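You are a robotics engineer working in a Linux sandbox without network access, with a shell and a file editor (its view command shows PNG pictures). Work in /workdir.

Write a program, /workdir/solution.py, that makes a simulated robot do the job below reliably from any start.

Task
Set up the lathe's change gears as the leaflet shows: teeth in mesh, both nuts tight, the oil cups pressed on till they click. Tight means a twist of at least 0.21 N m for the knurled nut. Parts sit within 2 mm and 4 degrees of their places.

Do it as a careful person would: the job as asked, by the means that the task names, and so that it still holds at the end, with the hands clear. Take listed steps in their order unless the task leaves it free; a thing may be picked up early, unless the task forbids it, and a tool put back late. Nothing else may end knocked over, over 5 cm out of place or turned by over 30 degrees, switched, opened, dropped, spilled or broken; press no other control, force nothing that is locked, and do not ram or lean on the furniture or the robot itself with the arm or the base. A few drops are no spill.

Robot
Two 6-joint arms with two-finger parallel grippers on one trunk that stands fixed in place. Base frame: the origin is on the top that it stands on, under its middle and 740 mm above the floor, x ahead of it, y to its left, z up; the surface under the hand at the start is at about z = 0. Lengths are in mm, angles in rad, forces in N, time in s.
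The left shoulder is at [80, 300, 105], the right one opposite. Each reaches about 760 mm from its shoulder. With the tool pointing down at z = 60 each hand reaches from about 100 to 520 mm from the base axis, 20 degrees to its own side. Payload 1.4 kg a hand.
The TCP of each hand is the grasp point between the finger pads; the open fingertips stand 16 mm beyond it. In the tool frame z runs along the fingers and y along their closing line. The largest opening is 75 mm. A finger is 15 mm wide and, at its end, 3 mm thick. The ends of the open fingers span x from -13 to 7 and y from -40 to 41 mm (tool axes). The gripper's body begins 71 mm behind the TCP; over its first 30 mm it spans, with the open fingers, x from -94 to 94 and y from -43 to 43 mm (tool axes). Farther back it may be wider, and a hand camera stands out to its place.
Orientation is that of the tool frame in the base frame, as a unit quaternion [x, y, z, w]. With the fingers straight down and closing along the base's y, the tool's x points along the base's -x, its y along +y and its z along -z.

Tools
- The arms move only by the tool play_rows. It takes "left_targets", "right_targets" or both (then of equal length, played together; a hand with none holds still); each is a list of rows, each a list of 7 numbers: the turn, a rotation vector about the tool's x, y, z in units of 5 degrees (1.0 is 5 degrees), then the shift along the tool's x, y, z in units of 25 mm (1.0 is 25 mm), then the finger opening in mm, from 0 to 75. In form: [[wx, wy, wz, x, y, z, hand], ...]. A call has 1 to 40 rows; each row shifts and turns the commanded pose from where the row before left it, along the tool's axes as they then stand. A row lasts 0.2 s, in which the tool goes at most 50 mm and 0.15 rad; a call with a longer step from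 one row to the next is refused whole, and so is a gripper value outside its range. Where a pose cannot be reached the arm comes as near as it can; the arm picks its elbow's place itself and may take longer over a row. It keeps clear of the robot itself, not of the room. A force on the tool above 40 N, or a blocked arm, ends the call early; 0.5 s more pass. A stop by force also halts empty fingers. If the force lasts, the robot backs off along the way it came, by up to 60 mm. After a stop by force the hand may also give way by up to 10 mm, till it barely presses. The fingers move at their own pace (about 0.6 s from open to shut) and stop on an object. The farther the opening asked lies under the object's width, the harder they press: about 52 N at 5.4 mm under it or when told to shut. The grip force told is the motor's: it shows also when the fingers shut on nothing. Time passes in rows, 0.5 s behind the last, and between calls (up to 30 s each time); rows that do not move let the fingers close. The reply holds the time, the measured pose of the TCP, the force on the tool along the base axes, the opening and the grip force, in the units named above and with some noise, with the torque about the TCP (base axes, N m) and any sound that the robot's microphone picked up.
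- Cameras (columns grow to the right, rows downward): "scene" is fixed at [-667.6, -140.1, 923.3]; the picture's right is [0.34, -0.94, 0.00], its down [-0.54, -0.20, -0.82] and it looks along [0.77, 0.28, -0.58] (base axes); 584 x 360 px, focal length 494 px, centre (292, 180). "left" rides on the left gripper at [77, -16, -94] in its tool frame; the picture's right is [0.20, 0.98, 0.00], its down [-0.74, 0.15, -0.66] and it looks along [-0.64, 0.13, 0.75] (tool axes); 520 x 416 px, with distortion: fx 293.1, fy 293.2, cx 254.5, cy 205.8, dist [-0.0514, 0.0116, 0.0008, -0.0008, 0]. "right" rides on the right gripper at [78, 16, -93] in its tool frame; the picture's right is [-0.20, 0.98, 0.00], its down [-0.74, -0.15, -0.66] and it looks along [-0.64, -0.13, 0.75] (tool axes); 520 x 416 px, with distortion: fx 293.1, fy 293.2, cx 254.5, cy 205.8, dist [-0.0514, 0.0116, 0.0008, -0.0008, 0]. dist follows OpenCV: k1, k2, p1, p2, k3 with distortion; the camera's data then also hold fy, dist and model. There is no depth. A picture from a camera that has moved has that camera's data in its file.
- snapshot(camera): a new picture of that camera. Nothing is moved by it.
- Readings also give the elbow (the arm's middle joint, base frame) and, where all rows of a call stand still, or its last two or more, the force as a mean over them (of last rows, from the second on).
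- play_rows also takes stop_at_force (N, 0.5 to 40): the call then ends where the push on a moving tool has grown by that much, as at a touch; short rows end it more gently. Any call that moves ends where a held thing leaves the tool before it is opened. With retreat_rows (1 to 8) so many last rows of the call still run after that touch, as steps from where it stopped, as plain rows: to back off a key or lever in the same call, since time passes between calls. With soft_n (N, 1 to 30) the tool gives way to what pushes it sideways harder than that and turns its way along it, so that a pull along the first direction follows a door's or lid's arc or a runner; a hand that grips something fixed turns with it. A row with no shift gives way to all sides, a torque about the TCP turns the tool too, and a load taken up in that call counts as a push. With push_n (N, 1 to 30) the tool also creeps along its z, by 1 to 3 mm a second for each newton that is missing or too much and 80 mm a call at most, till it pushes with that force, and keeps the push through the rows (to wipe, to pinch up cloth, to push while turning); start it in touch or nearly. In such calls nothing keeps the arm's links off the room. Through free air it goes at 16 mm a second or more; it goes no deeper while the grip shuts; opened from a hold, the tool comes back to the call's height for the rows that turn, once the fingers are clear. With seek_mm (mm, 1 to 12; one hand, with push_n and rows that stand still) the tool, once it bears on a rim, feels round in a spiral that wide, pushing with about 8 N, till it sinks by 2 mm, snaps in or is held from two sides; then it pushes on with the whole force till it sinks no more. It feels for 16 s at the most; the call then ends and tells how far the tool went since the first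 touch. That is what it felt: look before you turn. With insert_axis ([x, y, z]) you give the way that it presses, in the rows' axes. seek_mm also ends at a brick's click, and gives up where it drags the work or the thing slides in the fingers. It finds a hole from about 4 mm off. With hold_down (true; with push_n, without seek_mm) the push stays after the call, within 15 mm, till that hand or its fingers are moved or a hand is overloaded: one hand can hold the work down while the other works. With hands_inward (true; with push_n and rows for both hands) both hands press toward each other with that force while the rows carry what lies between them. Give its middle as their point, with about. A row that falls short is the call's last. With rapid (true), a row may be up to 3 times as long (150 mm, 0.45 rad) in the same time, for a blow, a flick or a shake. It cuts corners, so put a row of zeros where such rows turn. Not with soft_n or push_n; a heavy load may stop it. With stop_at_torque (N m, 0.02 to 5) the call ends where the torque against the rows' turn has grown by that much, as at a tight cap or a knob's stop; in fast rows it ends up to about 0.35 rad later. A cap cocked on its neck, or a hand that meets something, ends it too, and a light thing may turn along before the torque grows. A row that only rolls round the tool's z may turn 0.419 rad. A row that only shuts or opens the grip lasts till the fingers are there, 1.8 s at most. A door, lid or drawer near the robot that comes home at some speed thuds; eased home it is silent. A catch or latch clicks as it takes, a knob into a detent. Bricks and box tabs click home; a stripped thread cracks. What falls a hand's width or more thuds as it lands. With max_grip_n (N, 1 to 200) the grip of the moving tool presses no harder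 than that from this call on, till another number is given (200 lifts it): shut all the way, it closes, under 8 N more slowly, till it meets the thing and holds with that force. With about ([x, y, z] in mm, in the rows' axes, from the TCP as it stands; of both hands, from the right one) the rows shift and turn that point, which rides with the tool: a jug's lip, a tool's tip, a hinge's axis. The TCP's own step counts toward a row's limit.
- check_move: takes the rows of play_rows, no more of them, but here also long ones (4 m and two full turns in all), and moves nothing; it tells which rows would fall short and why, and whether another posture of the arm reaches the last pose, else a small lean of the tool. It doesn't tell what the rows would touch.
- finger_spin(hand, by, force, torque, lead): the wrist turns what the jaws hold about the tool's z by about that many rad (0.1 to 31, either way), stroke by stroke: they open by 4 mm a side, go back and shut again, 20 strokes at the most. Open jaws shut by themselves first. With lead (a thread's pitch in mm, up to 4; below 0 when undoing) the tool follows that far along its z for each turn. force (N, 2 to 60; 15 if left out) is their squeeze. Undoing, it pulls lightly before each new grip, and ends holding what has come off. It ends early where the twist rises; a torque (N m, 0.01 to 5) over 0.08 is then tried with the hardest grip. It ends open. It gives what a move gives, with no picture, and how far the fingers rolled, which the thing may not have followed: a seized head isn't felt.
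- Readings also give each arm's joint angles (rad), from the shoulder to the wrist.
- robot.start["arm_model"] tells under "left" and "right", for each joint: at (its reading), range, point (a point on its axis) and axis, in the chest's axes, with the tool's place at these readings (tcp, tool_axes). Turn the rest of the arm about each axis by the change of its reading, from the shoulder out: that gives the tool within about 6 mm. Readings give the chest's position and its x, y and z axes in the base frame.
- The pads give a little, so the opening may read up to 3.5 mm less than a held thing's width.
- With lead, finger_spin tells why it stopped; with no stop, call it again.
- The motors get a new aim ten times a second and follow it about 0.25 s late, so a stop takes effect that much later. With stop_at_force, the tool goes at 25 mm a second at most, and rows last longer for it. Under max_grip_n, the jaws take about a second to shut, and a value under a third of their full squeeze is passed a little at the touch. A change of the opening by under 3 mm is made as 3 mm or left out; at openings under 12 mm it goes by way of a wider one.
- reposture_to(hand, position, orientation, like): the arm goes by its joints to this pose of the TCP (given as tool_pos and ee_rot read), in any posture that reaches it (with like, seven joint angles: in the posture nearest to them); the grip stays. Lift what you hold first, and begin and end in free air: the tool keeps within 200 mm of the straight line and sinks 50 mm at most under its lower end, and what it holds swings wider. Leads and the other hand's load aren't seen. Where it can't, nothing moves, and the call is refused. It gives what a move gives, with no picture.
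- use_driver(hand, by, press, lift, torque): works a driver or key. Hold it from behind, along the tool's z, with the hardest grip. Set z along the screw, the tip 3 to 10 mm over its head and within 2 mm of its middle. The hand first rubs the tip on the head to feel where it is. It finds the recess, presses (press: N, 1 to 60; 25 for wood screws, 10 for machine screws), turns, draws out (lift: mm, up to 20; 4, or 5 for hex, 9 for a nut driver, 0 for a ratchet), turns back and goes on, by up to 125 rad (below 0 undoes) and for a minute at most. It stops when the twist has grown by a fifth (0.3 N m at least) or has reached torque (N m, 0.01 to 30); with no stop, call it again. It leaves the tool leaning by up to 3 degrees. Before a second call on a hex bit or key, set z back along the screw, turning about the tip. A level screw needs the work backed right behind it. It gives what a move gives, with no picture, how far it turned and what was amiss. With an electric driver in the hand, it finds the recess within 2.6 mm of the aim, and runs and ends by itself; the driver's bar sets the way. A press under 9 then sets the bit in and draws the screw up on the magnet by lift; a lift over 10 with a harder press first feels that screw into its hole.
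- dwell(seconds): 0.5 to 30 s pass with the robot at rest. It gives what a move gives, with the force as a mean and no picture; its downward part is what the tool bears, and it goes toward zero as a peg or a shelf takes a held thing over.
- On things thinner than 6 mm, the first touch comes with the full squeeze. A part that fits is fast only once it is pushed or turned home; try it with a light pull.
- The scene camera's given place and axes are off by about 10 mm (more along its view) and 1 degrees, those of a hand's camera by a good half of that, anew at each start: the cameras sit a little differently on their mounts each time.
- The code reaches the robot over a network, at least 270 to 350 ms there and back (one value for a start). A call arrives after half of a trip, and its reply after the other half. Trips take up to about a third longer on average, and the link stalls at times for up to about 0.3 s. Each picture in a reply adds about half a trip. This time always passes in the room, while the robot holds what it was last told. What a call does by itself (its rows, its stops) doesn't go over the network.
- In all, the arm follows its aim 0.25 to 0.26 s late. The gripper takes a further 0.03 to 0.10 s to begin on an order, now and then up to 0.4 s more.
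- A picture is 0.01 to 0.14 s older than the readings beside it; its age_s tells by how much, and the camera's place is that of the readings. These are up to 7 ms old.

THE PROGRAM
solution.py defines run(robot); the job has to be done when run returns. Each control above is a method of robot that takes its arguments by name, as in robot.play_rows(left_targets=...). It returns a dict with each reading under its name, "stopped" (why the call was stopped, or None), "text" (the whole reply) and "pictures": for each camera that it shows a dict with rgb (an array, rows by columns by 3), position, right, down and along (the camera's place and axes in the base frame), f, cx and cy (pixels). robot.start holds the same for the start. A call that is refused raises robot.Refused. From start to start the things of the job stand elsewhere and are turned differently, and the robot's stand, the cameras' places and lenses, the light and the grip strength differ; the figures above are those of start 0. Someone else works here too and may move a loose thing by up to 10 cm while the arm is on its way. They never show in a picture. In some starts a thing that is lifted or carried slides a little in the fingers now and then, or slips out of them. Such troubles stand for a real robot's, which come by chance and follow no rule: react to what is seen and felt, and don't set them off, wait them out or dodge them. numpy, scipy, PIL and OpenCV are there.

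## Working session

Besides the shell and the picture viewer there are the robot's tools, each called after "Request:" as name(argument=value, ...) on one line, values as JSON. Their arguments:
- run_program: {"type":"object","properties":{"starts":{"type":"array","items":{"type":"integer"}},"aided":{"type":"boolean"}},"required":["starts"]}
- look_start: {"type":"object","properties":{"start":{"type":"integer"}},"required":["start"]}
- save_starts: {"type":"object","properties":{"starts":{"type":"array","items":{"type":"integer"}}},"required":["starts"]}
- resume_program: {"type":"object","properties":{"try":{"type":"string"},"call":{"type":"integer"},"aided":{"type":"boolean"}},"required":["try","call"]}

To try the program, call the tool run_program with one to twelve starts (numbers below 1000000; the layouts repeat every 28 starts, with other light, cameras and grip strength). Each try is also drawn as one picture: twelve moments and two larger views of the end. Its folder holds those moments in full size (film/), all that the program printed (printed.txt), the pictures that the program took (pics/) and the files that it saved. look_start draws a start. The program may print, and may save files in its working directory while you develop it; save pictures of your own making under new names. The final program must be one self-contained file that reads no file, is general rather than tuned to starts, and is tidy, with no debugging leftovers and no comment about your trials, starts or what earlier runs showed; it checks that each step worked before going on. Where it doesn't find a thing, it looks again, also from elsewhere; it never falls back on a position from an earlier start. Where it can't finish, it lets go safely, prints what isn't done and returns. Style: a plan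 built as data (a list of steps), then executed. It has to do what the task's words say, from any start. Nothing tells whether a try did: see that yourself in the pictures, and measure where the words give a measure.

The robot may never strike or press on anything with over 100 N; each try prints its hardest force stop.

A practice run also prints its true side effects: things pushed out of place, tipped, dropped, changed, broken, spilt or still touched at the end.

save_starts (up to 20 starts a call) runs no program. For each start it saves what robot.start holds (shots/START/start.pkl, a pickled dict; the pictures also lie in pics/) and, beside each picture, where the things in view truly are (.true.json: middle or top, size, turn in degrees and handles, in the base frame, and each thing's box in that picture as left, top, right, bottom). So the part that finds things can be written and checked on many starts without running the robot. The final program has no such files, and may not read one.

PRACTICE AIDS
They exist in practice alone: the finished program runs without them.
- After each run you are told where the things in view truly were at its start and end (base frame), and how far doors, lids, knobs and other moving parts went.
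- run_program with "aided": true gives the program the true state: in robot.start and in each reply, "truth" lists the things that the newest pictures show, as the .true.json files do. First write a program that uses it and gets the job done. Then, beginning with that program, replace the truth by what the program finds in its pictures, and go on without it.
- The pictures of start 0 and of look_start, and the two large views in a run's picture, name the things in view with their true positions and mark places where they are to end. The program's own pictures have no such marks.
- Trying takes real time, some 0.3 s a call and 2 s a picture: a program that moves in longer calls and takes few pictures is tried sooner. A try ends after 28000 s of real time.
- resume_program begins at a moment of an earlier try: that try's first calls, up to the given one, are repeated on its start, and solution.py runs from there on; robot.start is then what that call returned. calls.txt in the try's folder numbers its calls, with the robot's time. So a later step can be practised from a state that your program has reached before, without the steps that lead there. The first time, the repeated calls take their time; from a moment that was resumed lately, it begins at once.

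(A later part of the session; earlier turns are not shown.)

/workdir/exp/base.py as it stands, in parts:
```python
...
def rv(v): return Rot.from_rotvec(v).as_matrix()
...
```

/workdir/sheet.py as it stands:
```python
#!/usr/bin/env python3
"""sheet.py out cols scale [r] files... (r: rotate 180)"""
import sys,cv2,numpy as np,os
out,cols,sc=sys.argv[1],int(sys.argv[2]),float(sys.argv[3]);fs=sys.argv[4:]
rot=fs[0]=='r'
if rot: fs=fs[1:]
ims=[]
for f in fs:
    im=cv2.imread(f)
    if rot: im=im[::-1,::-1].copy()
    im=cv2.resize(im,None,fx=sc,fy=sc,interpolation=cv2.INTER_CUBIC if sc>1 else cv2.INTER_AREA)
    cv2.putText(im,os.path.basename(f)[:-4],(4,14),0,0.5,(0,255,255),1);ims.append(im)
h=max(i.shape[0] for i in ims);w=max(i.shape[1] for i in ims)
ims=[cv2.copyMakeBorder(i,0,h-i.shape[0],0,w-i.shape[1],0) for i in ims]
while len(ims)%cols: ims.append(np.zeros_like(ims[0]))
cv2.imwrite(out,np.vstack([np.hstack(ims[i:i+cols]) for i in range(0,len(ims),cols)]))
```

View /workdir/view/a.png

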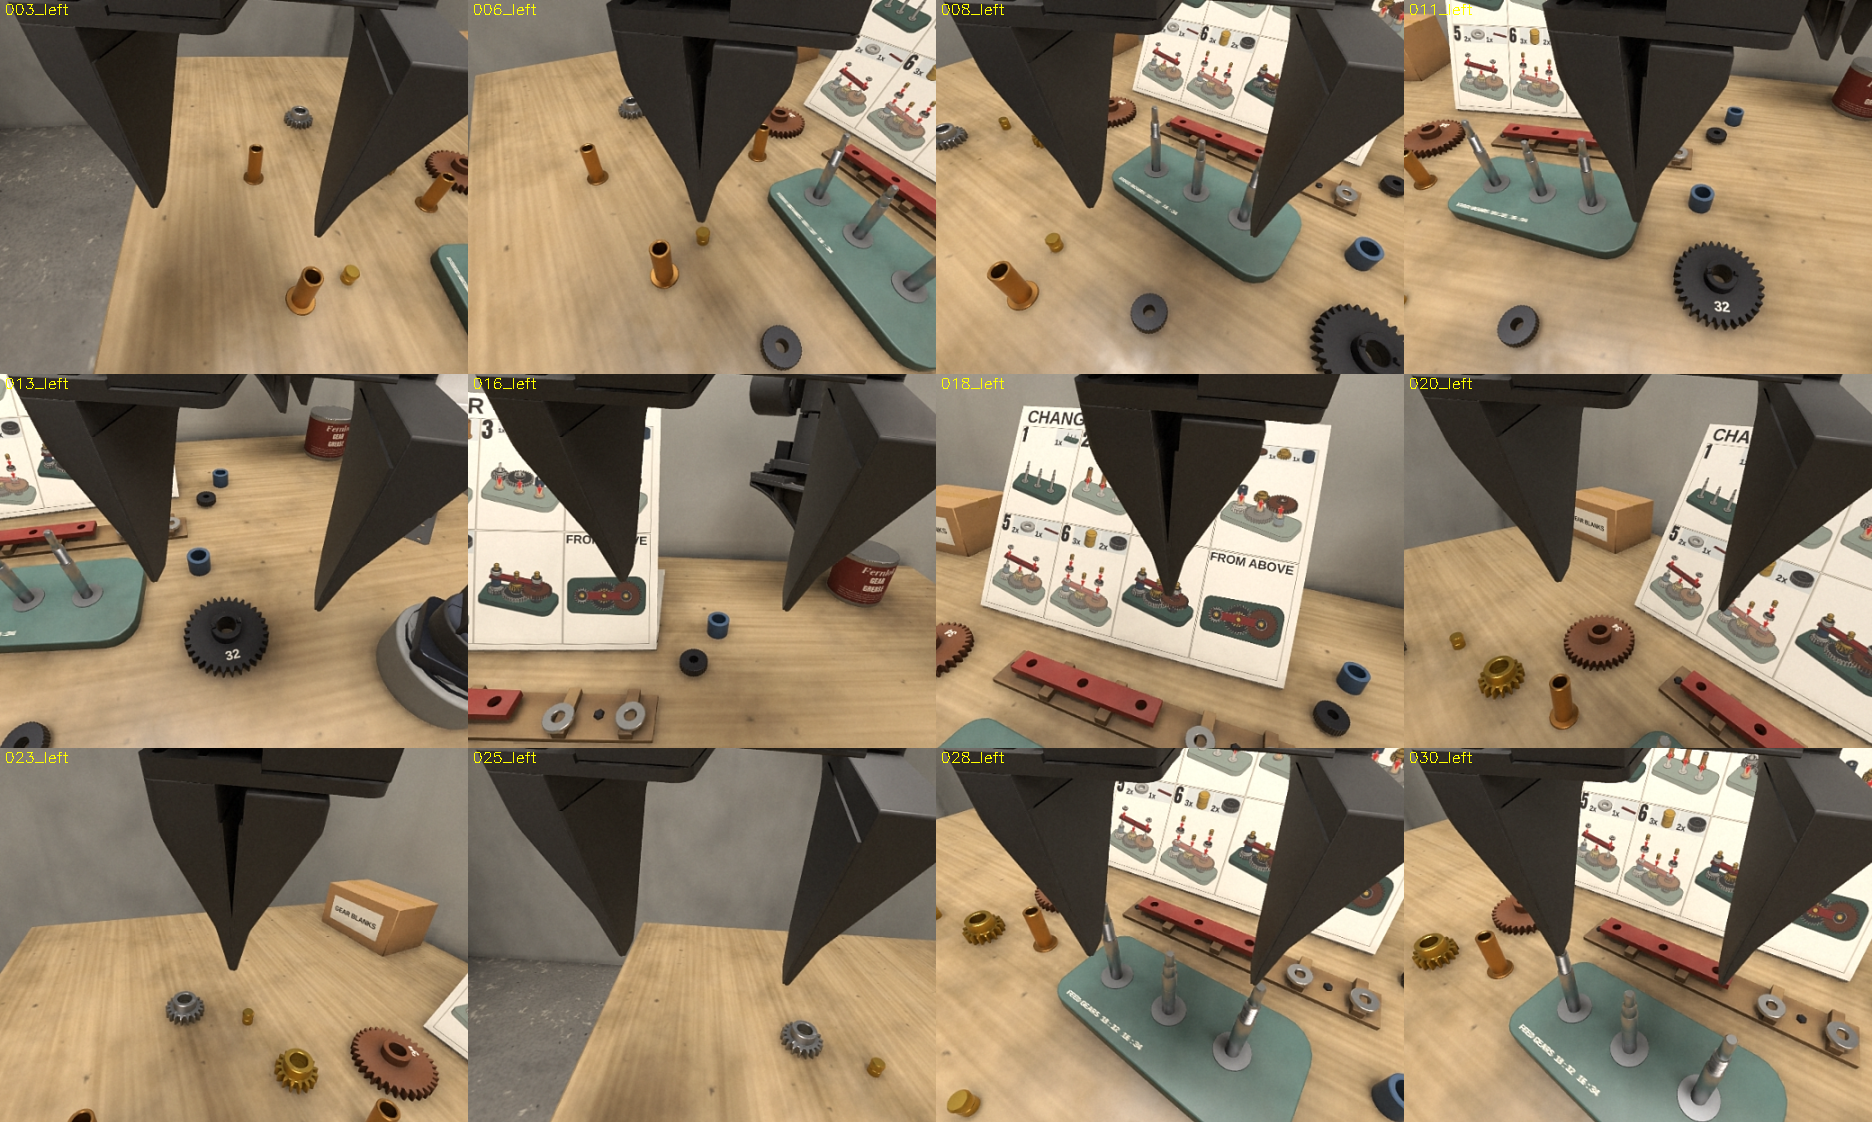

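```bash
cd /workdir; python3 sheet.py view/a.png 3 1.2 r $(ls runs/006_start0/pics/*_left.png | sed -n '14p;15p;19p;23p;26p;28p')
```

```text
(no output)
```

View /workdir/view/a.png

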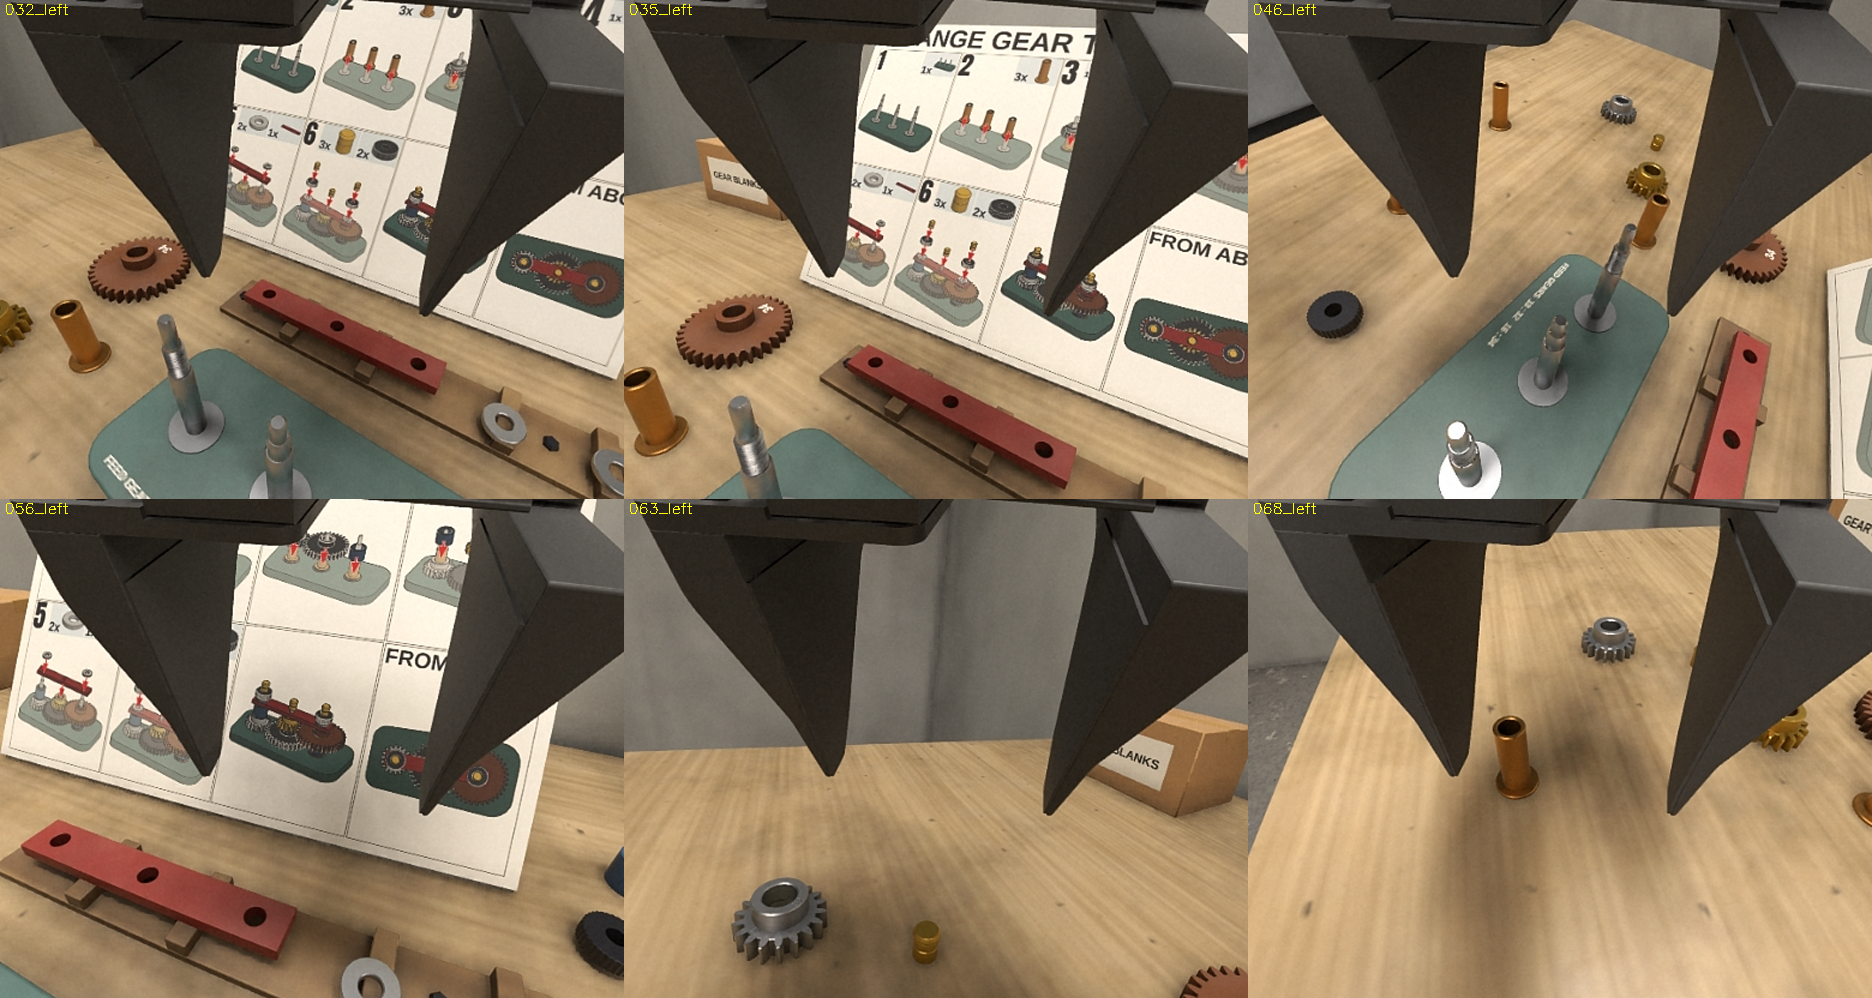

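```bash
cd /workdir; cat > exp/calib1.py <<'E'
import sys; sys.path.insert(0,'/workdir/exp')
from base import *
from scipy.optimize import least_squares
np.set_printoptions(suppress=True,linewidth=200,precision=1)
SH={'flanged bushing':[(13.5,0),(13.5,3),(9,51)],'small steel gear':[(25,0),(25,12),(14,24)],'small brass gear':[(22.5,0),(22.5,12),(14,24)],'large iron gear':[(42.5,0),(42.5,12),(14,24)],'large fiber gear':[(45,0),(45,12),(14,24)],'spacer':[(13.5,0),(13.5,24)],'knurled nut':[(15.5,0),(15.5,14)],'oil cup':[(7.5,0),(7.5,18)],'thick washer':[(12.5,15),(12.5,19)]}
a=np.linspace(0,2*np.pi,32,endpoint=False)
def pts(t): return np.vstack([np.c_[t['centre'][0]+r*np.cos(a),t['centre'][1]+r*np.sin(a),z+0*a] for r,z in SH[t['name']]])
def proj(pic,C,Rc,P):
    X=(P-C)@Rc;x=X[:,:2]/X[:,2:];k=pic['dist'];r2=(x**2).sum(1);d=1+k[0]*r2+k[1]*r2*r2
    u=x[:,0]*d+2*k[2]*x[:,0]*x[:,1]+k[3]*(r2+2*x[:,0]**2);v=x[:,1]*d+k[2]*(r2+2*x[:,1]**2)+2*k[3]*x[:,0]*x[:,1]
    return np.c_[u*pic['f']+pic['cx'],v*pic['fy']+pic['cy']]
def things(l): return [t for t in l['truth'] if 'box' in t and t['name'] in SH and t['box'][0]>0 and t['box'][1]>0 and t['box'][2]<520 and t['box'][3]<416]
def res(l,C,Rc):
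    o=[]
    for t in things(l):
        u=proj(l['pic'],C,Rc,pts(t));o+=list(np.r_[u.min(0),u.max(0)]-t['box'])
    return np.array(o)
if __name__=='__main__':
  for s in (0,3,13):
    L=pickle.load(open(f'runs/006_start{s}/log.pkl','rb'))
    for l in L:
        p=l['pic'];C=p['position'];Rc=np.array([p['right'],p['down'],p['along']]).T
        if len(things(l))<5: continue
        sd=l['side'];tp=np.array(l['rep'][sd+'_tool_pos']);Rt=Rot.from_quat(l['rep'][sd+'_ee_rot']).as_matrix()
        f=lambda x:res(l,tp+Rt@x[3:]+Rt@rv(x[:3])@Rt.T@(C-tp),Rt@rv(x[:3])@Rt.T@Rc)
        r=least_squares(f,np.zeros(6),loss='soft_l1',x_scale=[.01]*3+[3]*3)
        print(s,l['tag'],len(things(l)),'rot tool',np.degrees(r.x[:3]),'tcp shift world',Rt@r.x[3:],'rms %.1f'%r.fun.std(),np.array(l['rep'][sd+'_joint angles'])[[0,1,3,4,5,6]])
E
python3 exp/calib1.py
```

```text
(no output)
```

```bash
cd /workdir; python3 - <<'E'
import pickle
L=pickle.load(open('runs/006_start0/log.pkl','rb'))
print(L[0]['truth'][:3]); print([len(l['truth']) for l in L]); print([sum('box' in t for t in l['truth']) for l in L])
E
ls runs/006_start0/pics | head -12
```

```text
[{'name': 'gear plate', 'centre': [372.0, 169.0, 53.0], 'size': [225.0, 114.0, 106.0], 'yaw': -139.0, 'tilt': 0, 'foot_top_z': [0.0, 106.0]}, {'name': 'flanged bushing', 'centre': [396.0, 496.0, 26.0], 'size': [27.0, 27.0, 51.0], 'yaw': 142.0, 'tilt': 0, 'foot_top_z': [0.0, 51.0]}, {'name': 'flanged bushing', 'centre': [504.0, 295.0, 26.0], 'size': [27.0, 27.0, 51.0], 'yaw': -13.0, 'tilt': 0, 'foot_top_z': [0.0, 51.0]}]
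[16, 16, 16, 16, 16, 16, 16, 16, 16, 16, 16, 16, 16, 16, 16, 16, 16, 16, 16, 16, 16, 16, 16, 16, 16, 16, 16, 16, 16, 16]
[0, 0, 0, 0, 0, 0, 0, 0, 0, 0, 0, 0, 0, 0, 0, 0, 0, 0, 0, 0, 0, 0, 0, 0, 0, 0, 0, 0, 0, 0]
000_left.json
000_left.png
000_right.json
000_right.png
000_scene.json
000_scene.png
003_left.json
003_left.png
006_left.json
006_left.png
008_left.json
008_left.png
```

```bash
cd /workdir; cat > /tmp/col.py <<'E'
import sys; sys.path.insert(0,'/workdir/exp')
from base import *
import json,collections
from calib1 import proj
np.set_printoptions(suppress=True,linewidth=200,precision=2)
def chroma(rgb):
    l=np.log(cv2.GaussianBlur(rgb.astype(np.float32),(0,0),0.8)+6)
    return np.dstack([l[...,0]-l[...,1],l[...,2]-l[...,1],l.mean(2)])
S=collections.defaultdict(list)
ims=[]
for s in list(range(32))+[56,57]:
    st=pickle.load(open(f'/workdir/shots/{s}/start.pkl','rb'))
    for c in('left','right'):
        rgb=st['pictures'][c]['rgb'];ch=chroma(rgb)
        top=ch[:140].reshape(-1,3);m=(top[:,1]<-0.12)&(top[:,0]>0.05)&(top[:,2]>4)
        if m.mean()<0.2: continue
        w=np.median(top[m],0);S['table'].append(w)
        S['finger'].append(np.median(ch[300:350,110:150].reshape(-1,3),0)-w)
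        for t in json.load(open(f'/workdir/shots/{s}/pics/000_{c}.true.json'))['things']:
            if 'box' not in t: continue
            x0,y0,x1,y1=t['box']
            if x0<0 or y0<0 or x1>520 or y1>170: continue
            d=ch[y0:y1,x0:x1].reshape(-1,3)-w;k=np.hypot(d[:,0],d[:,1])>0.16
            if k.sum()>30: S[t['name']].append(d[k][np.random.choice(k.sum(),100)])
im=np.full((700,700,3),255,np.uint8)
col={'flanged bushing':(0,128,255),'small steel gear':(180,180,180),'large iron gear':(0,0,0),'small brass gear':(0,200,220),'large fiber gear':(40,60,130),'spacer':(255,80,0),'tie bar':(0,0,255),'thick washer':(255,0,255),'knurled nut':(60,60,60),'oil cup':(0,255,0),'gear plate':(100,140,0)}
for k,v in S.items():
    v=np.vstack(v);print(k,len(v),np.percentile(v,10,0),np.median(v,0),np.percentile(v,90,0))
    if k in col:
        for p in v: cv2.circle(im,(int(300+p[0]*300),int(270-p[1]*250)),1,col[k],-1)
cv2.drawMarker(im,(300,270),(0,0,0))
cv2.imwrite('/workdir/view/a.png',im)
E
python3 /tmp/col.py; python3 - <<'E'
import pickle,numpy as np
from scipy.spatial.transform import Rotation as Rot
np.set_printoptions(suppress=True,linewidth=200,precision=3)
for s in (0,1,2,3,4,28):
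    st=pickle.load(open(f'/workdir/shots/{s}/start.pkl','rb'))
    for c in('left','right'):
        p=st['pictures'][c];R=Rot.from_quat(st[c+'_ee_rot']).as_matrix()
        print(s,c,(R.T@(p['position']-st[c+'_tool_pos'])).round(1),R.T@p['along'],p['f'],p['fy'],p['cx'],p['cy'],p['dist'],p['rgb'].shape,st[c+'_tool_pos'])
E
```

```text
table 67 [ 0.08 -0.3   4.77] [ 0.12 -0.24  4.97] [ 0.16 -0.2   5.12]
finger 67 [-0.12 -0.   -1.51] [-0.07  0.09 -1.14] [ 0.    0.2  -0.79]
oil cup 1200 [-0.11 -0.73 -0.8 ] [ 0.09 -0.46 -0.58] [0.18 0.16 0.43]
spacer 700 [-0.41  0.2  -1.66] [-0.28  0.4  -0.72] [-0.1   0.49 -0.13]
small steel gear 700 [-0.16  0.16 -0.57] [-0.12  0.23 -0.17] [-0.08  0.26  0.44]
flanged bushing 600 [ 0.15 -0.7  -1.93] [ 0.3  -0.5  -0.71] [ 0.39 -0.27 -0.34]
large fiber gear 100 [ 0.18 -0.09 -0.93] [ 0.22 -0.01 -0.39] [ 0.26  0.03 -0.3 ]
small brass gear 100 [ 0.07 -1.2  -1.33] [ 0.16 -0.7  -0.72] [ 0.25 -0.31 -0.36]
thick washer 100 [-0.14  0.16 -0.32] [-0.13  0.2  -0.09] [-0.09  0.2  -0.05]
knurled nut 100 [-0.14  0.23 -1.02] [-0.13  0.27 -0.76] [-0.11  0.29 -0.68]
0 left [ 78.3 -16.1 -93.5] [-0.643  0.132  0.754] 293.1 293.2 254.5 205.8 [-0.051  0.012  0.001 -0.001  0.   ] (416, 520, 3) [397.1, 294.0, 117.1]
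0 right [ 77.5  16.2 -93.3] [-0.645 -0.133  0.753] 293.1 293.2 254.5 205.8 [-0.051  0.012  0.001 -0.001  0.   ] (416, 520, 3) [305.6, -295.1, 124.8]
1 left [ 77.9 -16.4 -93.4] [-0.643  0.133  0.754] 293.1 293.2 254.5 205.8 [-0.051  0.012  0.001 -0.001  0.   ] (416, 520, 3) [397.0, 294.1, 117.1]
1 right [ 77.5  15.9 -93.5] [-0.643 -0.133  0.754] 293.1 293.2 254.5 205.8 [-0.051  0.012  0.001 -0.001  0.   ] (416, 520, 3) [306.6, -295.6, 124.8]
2 left [ 78.2 -15.6 -93.3] [-0.643  0.133  0.754] 293.1 293.2 254.5 205.8 [-0.051  0.012  0.001 -0.001  0.   ] (416, 520, 3) [395.7, 294.8, 118.5]
2 right [ 77.3  16.1 -93.5] [-0.643 -0.134  0.754] 293.1 293.2 254.5 205.8 [-0.051  0.012  0.001 -0.001  0.   ] (416, 520, 3) [388.4, -218.2, 122.2]
3 left [ 78.1 -15.3 -93.6] [-0.642  0.13   0.755] 293.1 293.2 254.5 205.8 [-0.051  0.012  0.001 -0.001  0.   ] (416, 520, 3) [398.4, 294.3, 135.4]
3 right [ 77.2  15.9 -93.7] [-0.643 -0.134  0.754] 293.1 293.2 254.5 205.8 [-0.051  0.012  0.001 -0.001  0.   ] (416, 520, 3) [310.8, -295.3, 181.5]
4 left [ 77.4 -16.6 -93.3] [-0.643  0.132  0.754] 293.1 293.2 254.5 205.8 [-0.051  0.012  0.001 -0.001  0.   ] (416, 520, 3) [397.6, 293.4, 127.8]
4 right [ 77.4  16.  -93.4] [-0.643 -0.133  0.754] 293.1 293.2 254.5 205.8 [-0.051  0.012  0.001 -0.001  0.   ] (416, 520, 3) [309.9, -294.1, 182.6]
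28 left [ 77.2 -15.3 -93.3] [-0.643  0.134  0.754] 293.1 293.2 254.5 205.8 [-0.051  0.012  0.001 -0.001  0.   ] (416, 520, 3) [397.2, 294.1, 117.2]
28 right [ 77.5  16.1 -93.4] [-0.644 -0.131  0.753] 293.1 293.2 254.5 205.8 [-0.051  0.012  0.001 -0.001  0.   ] (416, 520, 3) [305.6, -295.1, 124.6]
```

View /workdir/view/a.png

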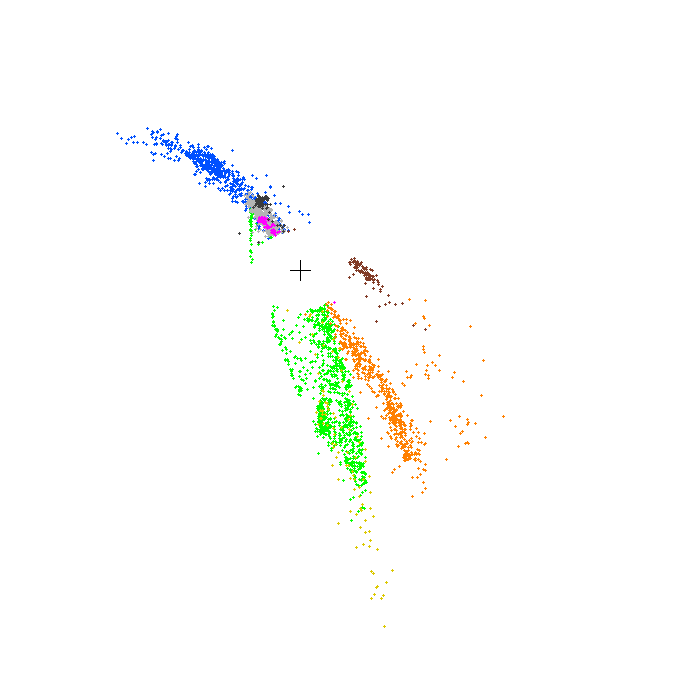

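```bash
cd /workdir; cat > exp/vis0.py <<'E'
import sys; sys.path.insert(0,'/workdir/exp')
from base import *
from scipy.ndimage import map_coordinates
np.set_printoptions(suppress=True,linewidth=200,precision=2)
G=dict(pl_h=12.,pl_r=20.,pl_l=112.5,pl_w=57.,sx=-72.,sd=62.5,disc_r=14.,disc_h=1.,sh_r=6.,sh_z=72.,th_r=5.5,th_z=92.,tip_r=3.8,top=106.,bsh_z=72.,btop=90.,
 bu_fr=13.5,bu_fh=3.,bu_r=9.,bu_h=51.,bu_b=6.5,sp_r=13.5,sp_h=24.,sp_b=9.5,nu_r=15.5,nu_h=14.,nu_b=5.,cu_r=7.,cu_h=18.,wa_r=12.5,wa_b=6.5,
 st_w=12.,st_hr=14.,st_h=24.,st_b=9.5,br_w=12.,br_hr=14.,br_h=24.,br_b=9.5,ir_w=12.,ir_hr=14.,ir_h=24.,ir_b=9.5,fi_w=12.,fi_hr=14.,fi_h=24.,fi_b=9.5,bar_b=6.5,bar_d=62.5,bar_l=80.,bar_w=12.)
import os
if os.path.exists('/workdir/exp/G.pkl'): G.update(pickle.load(open('/workdir/exp/G.pkl','rb')))
GE={'small steel gear':('st',18),'small brass gear':('br',16),'large iron gear':('ir',32),'large fiber gear':('fi',34)}
def rrect(l,w,r,n=5):
    o=[]
    for k,(i,j) in enumerate(((1,1),(-1,1),(-1,-1),(1,-1))):
        a=np.linspace(0,np.pi/2,n)+k*np.pi/2;o.append(np.c_[i*(l-r)+r*np.cos(a),j*(w-r)+r*np.sin(a)])
    return np.vstack(o)
def solids(name,g):
    """cylinders (x,y,r,z0,z1,bore) and prisms"""
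    if name=='gear plate':
        c=[];h=g['pl_h']
        for k in range(3):
            x=g['sx']+k*g['sd'];c.append((x,0,g['disc_r'],h,h+g['disc_h'],0))
            if k!=1: c+=[(x,0,g['sh_r'],h+g['disc_h'],g['sh_z'],0),(x,0,g['th_r'],g['sh_z'],g['th_z'],0),(x,0,g['tip_r'],g['th_z'],g['top'],0)]
            else: c+=[(x,0,g['sh_r'],h+g['disc_h'],g['bsh_z'],0),(x,0,g['tip_r'],g['bsh_z'],g['btop'],0)]
        return c,[(g['pl_l'],g['pl_w'],g['pl_r'],0,h)]
    if name=='tie bar': return [(k*g['bar_d'],0,g['bar_b'],23,23,0) for k in(-1,0,1)],[(g['bar_l'],g['bar_w'],0.01,15,23)]
    if name=='flanged bushing': return [(0,0,g['bu_fr'],0,g['bu_fh'],0),(0,0,g['bu_r'],g['bu_fh'],g['bu_h'],g['bu_b'])],[]
    if name=='spacer': return [(0,0,g['sp_r'],0,g['sp_h'],g['sp_b'])],[]
    if name=='knurled nut': return [(0,0,g['nu_r'],0,g['nu_h'],g['nu_b'])],[]
    if name=='oil cup': return [(0,0,g['cu_r'],0,g['cu_h'],0)],[]
    if name=='thick washer': return [(0,0,g['wa_r'],15,19,g['wa_b'])],[]
    if name in GE:
        k=GE[name][0];return [(0,0,g[k+'_hr'],g[k+'_w'],g[k+'_h'],g[k+'_b'])],[]
    return [],[]
def contour(name,g,eye):
    cyl,pr=solids(name,g);P=[];T=[];ok=[]
    for x,y,r,z0,z1,b in cyl:
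        d=eye[:2]-[x,y];az=np.arctan2(d[1],d[0]);half=np.arccos(min(.99,r/np.linalg.norm(d)))
        def arc(r,z,a): P.append(np.c_[x+r*np.cos(a),y+r*np.sin(a),z+0*a]);T.append(np.c_[-np.sin(a),np.cos(a),0*a])
        full=np.linspace(0,2*np.pi,24,endpoint=False)+az
        arc(r,z1,full if r>8 or b else az+np.linspace(1.7,4.58,6))
        if b: arc(b,z1,full)
        if name!='tie bar' and not(name=='gear plate' and r>10): arc(r,z0,az+np.linspace(-1.2,1.2,10 if r>8 else 4))
        if name=='tie bar': arc(r,z1,full)
        if name!='tie bar' and not(name=='gear plate' and r>10) and not(name=='flanged bushing' and z0==0) and name!='thick washer':
            for s in(-1,1):
                z=np.linspace(z0,z1,10)[1:-1];a=az+s*half
                P.append(np.c_[x+r*np.cos(a)+0*z,y+r*np.sin(a)+0*z,z]);T.append(np.tile([0,0,1.],(len(z),1)))
    for l,w,r,z0,z1 in pr:
        V=rrect(l,w,r)
        for i in range(len(V)):
            a,b=V[i],V[(i+1)%len(V)];n=(24 if i%10==4 else 10) if i%5==4 else (1 if r>1 else 0)
            if not n: continue
            t=(np.arange(n)+.5)/n;p=a+(b-a)*t[:,None];d=(b-a)/np.linalg.norm(b-a)
            for z in(z1,z0): P.append(np.c_[p,z+0*t]);T.append(np.tile([d[0],d[1],0],(n,1)))
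    return (np.vstack(P),np.vstack(T)) if P else (np.zeros((0,3)),)*2
def hidden(P,eye,name,g):
    cyl,pr=solids(name,g);h=np.zeros(len(P),bool);D=eye-P
    if name in GE: cyl=cyl+[(0,0,(GE[name][1]+2)*1.25,0,g[GE[name][0]+'_w'],0)]
    for x,y,r,z0,z1,b in cyl:
        if z1<=z0: continue
        t0=np.clip((z0-P[:,2])/D[:,2],0,1);t1=np.clip((z1-.05-P[:,2])/D[:,2],0,1);o=P[:,:2]-[x,y]
        t=np.clip(-(o*D[:,:2]).sum(1)/(D[:,:2]**2).sum(1),t0,t1)
        h|=(t1>t0)&(np.linalg.norm(o+t[:,None]*D[:,:2],axis=1)<r-.15)
    for l,w,r,z0,z1 in pr:
        for t in np.r_[0.003,np.linspace(0.01,0.5,60)]:
            Q=P+t*D;q=np.maximum(np.abs(Q[:,:2])-[l-r,w-r],0)
            h|=(Q[:,2]>z0)&(Q[:,2]<z1-.05)&(np.linalg.norm(q,axis=1)<r-.002)
    return h
def proj(pic,C,Rc,P):
    X=(P-C)@Rc;x=X[:,:2]/np.maximum(X[:,2:],1);x=np.clip(x,-2,2);k=pic['dist'];r2=(x**2).sum(1);d=1+k[0]*r2+k[1]*r2*r2
    u=x[:,0]*d+2*k[2]*x[:,0]*x[:,1]+k[3]*(r2+2*x[:,0]**2);v=x[:,1]*d+k[2]*(r2+2*x[:,1]**2)+2*k[3]*x[:,0]*x[:,1]
    return np.c_[u*pic['f']+pic['cx'],v*pic['fy']+pic['cy']]
def frame(t): return np.array([t['centre'][0],t['centre'][1],0.]),rv([0,0,np.radians(t['yaw'])])
def campose(p): return p['position'].copy(),Rot.from_matrix(np.array([p['right'],p['down'],p['along']]).T).as_matrix()
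def draw(l,C,Rc,things,sc=2):
    im=cv2.resize(l['pic']['rgb'][:,:,::-1],None,fx=sc,fy=sc,interpolation=cv2.INTER_CUBIC)
    for t in things:
        o,R=frame(t);e=R.T@(C-o);P,T=contour(t['name'],G,e)
        if not len(P): continue
        P=P[~hidden(P,e,t['name'],G)]
        for u in proj(l['pic'],C,Rc,P@R.T+o): cv2.circle(im,tuple(np.round((u+.5)*sc-.5).astype(int).tolist()),1,(0,255,0),-1)
    return im[::-1,::-1]
if __name__=='__main__':
    ims=[]
    for s,i in((0,2),(0,13),(3,10),(13,10)):
        l=pickle.load(open(f'runs/006_start{s}/log.pkl','rb'))[i]
        ims.append(draw(l,*campose(l['pic']),l['truth'],sc=1.5))
    cv2.imwrite('view/a.png',np.vstack([np.hstack(ims[:2]),np.hstack(ims[2:])]))
E
python3 exp/vis0.py
```

```text
(no output)
```

View /workdir/view/a.png

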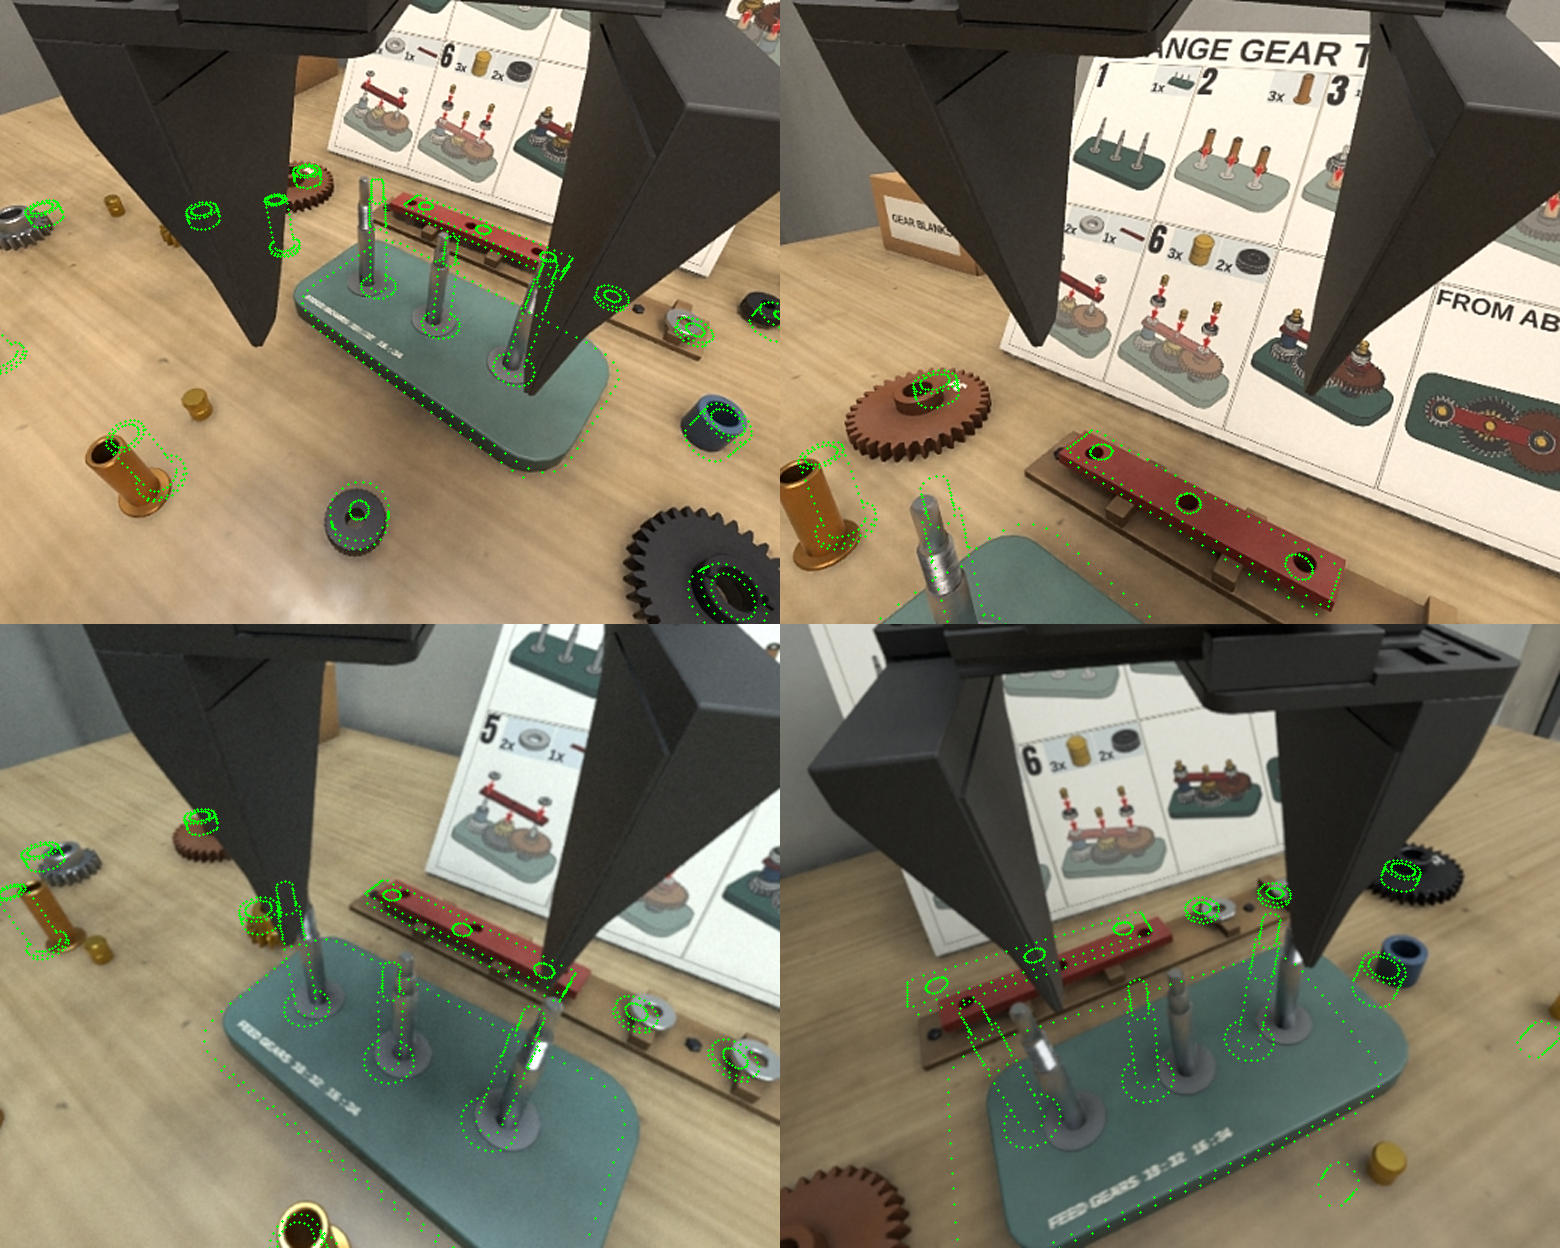

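```bash
cd /workdir; python3 - <<'E'
import pickle,numpy as np,cv2
L=pickle.load(open('runs/006_start0/log.pkl','rb'))
ims=[]
for g in (75,0):
    S=np.array([l['pic']['rgb'] for l in L if abs(l['rep']['left_finger_gap']-g)<3]).astype(float)
    print(len(S),[l['rep']['left_finger_gap'] for l in L][:4])
    m=np.percentile(S,80,axis=0)[130:,:,::-1]
    im=cv2.resize((255*(m/255)**0.6).astype(np.uint8),None,fx=3,fy=3,interpolation=cv2.INTER_CUBIC)
    for x in range(0,520,20):
        cv2.line(im,(x*3+1,0),(x*3+1,8),(0,0,255));cv2.putText(im,str(x),(x*3-10,20),0,0.4,(0,0,255))
    for y in range(140,416,20):
        cv2.putText(im,str(y),(0,(y-130)*3+5),0,0.4,(0,0,255))
        for x in range(0,520,20): cv2.circle(im,(x*3+1,(y-130)*3+1),1,(0,255,255),-1)
    ims.append(im)
cv2.imwrite('view/a.png',np.vstack(ims))
E
```

```text
26 [74.9, 0.0, 74.9, 0.0]
4 [74.9, 0.0, 74.9, 0.0]
```

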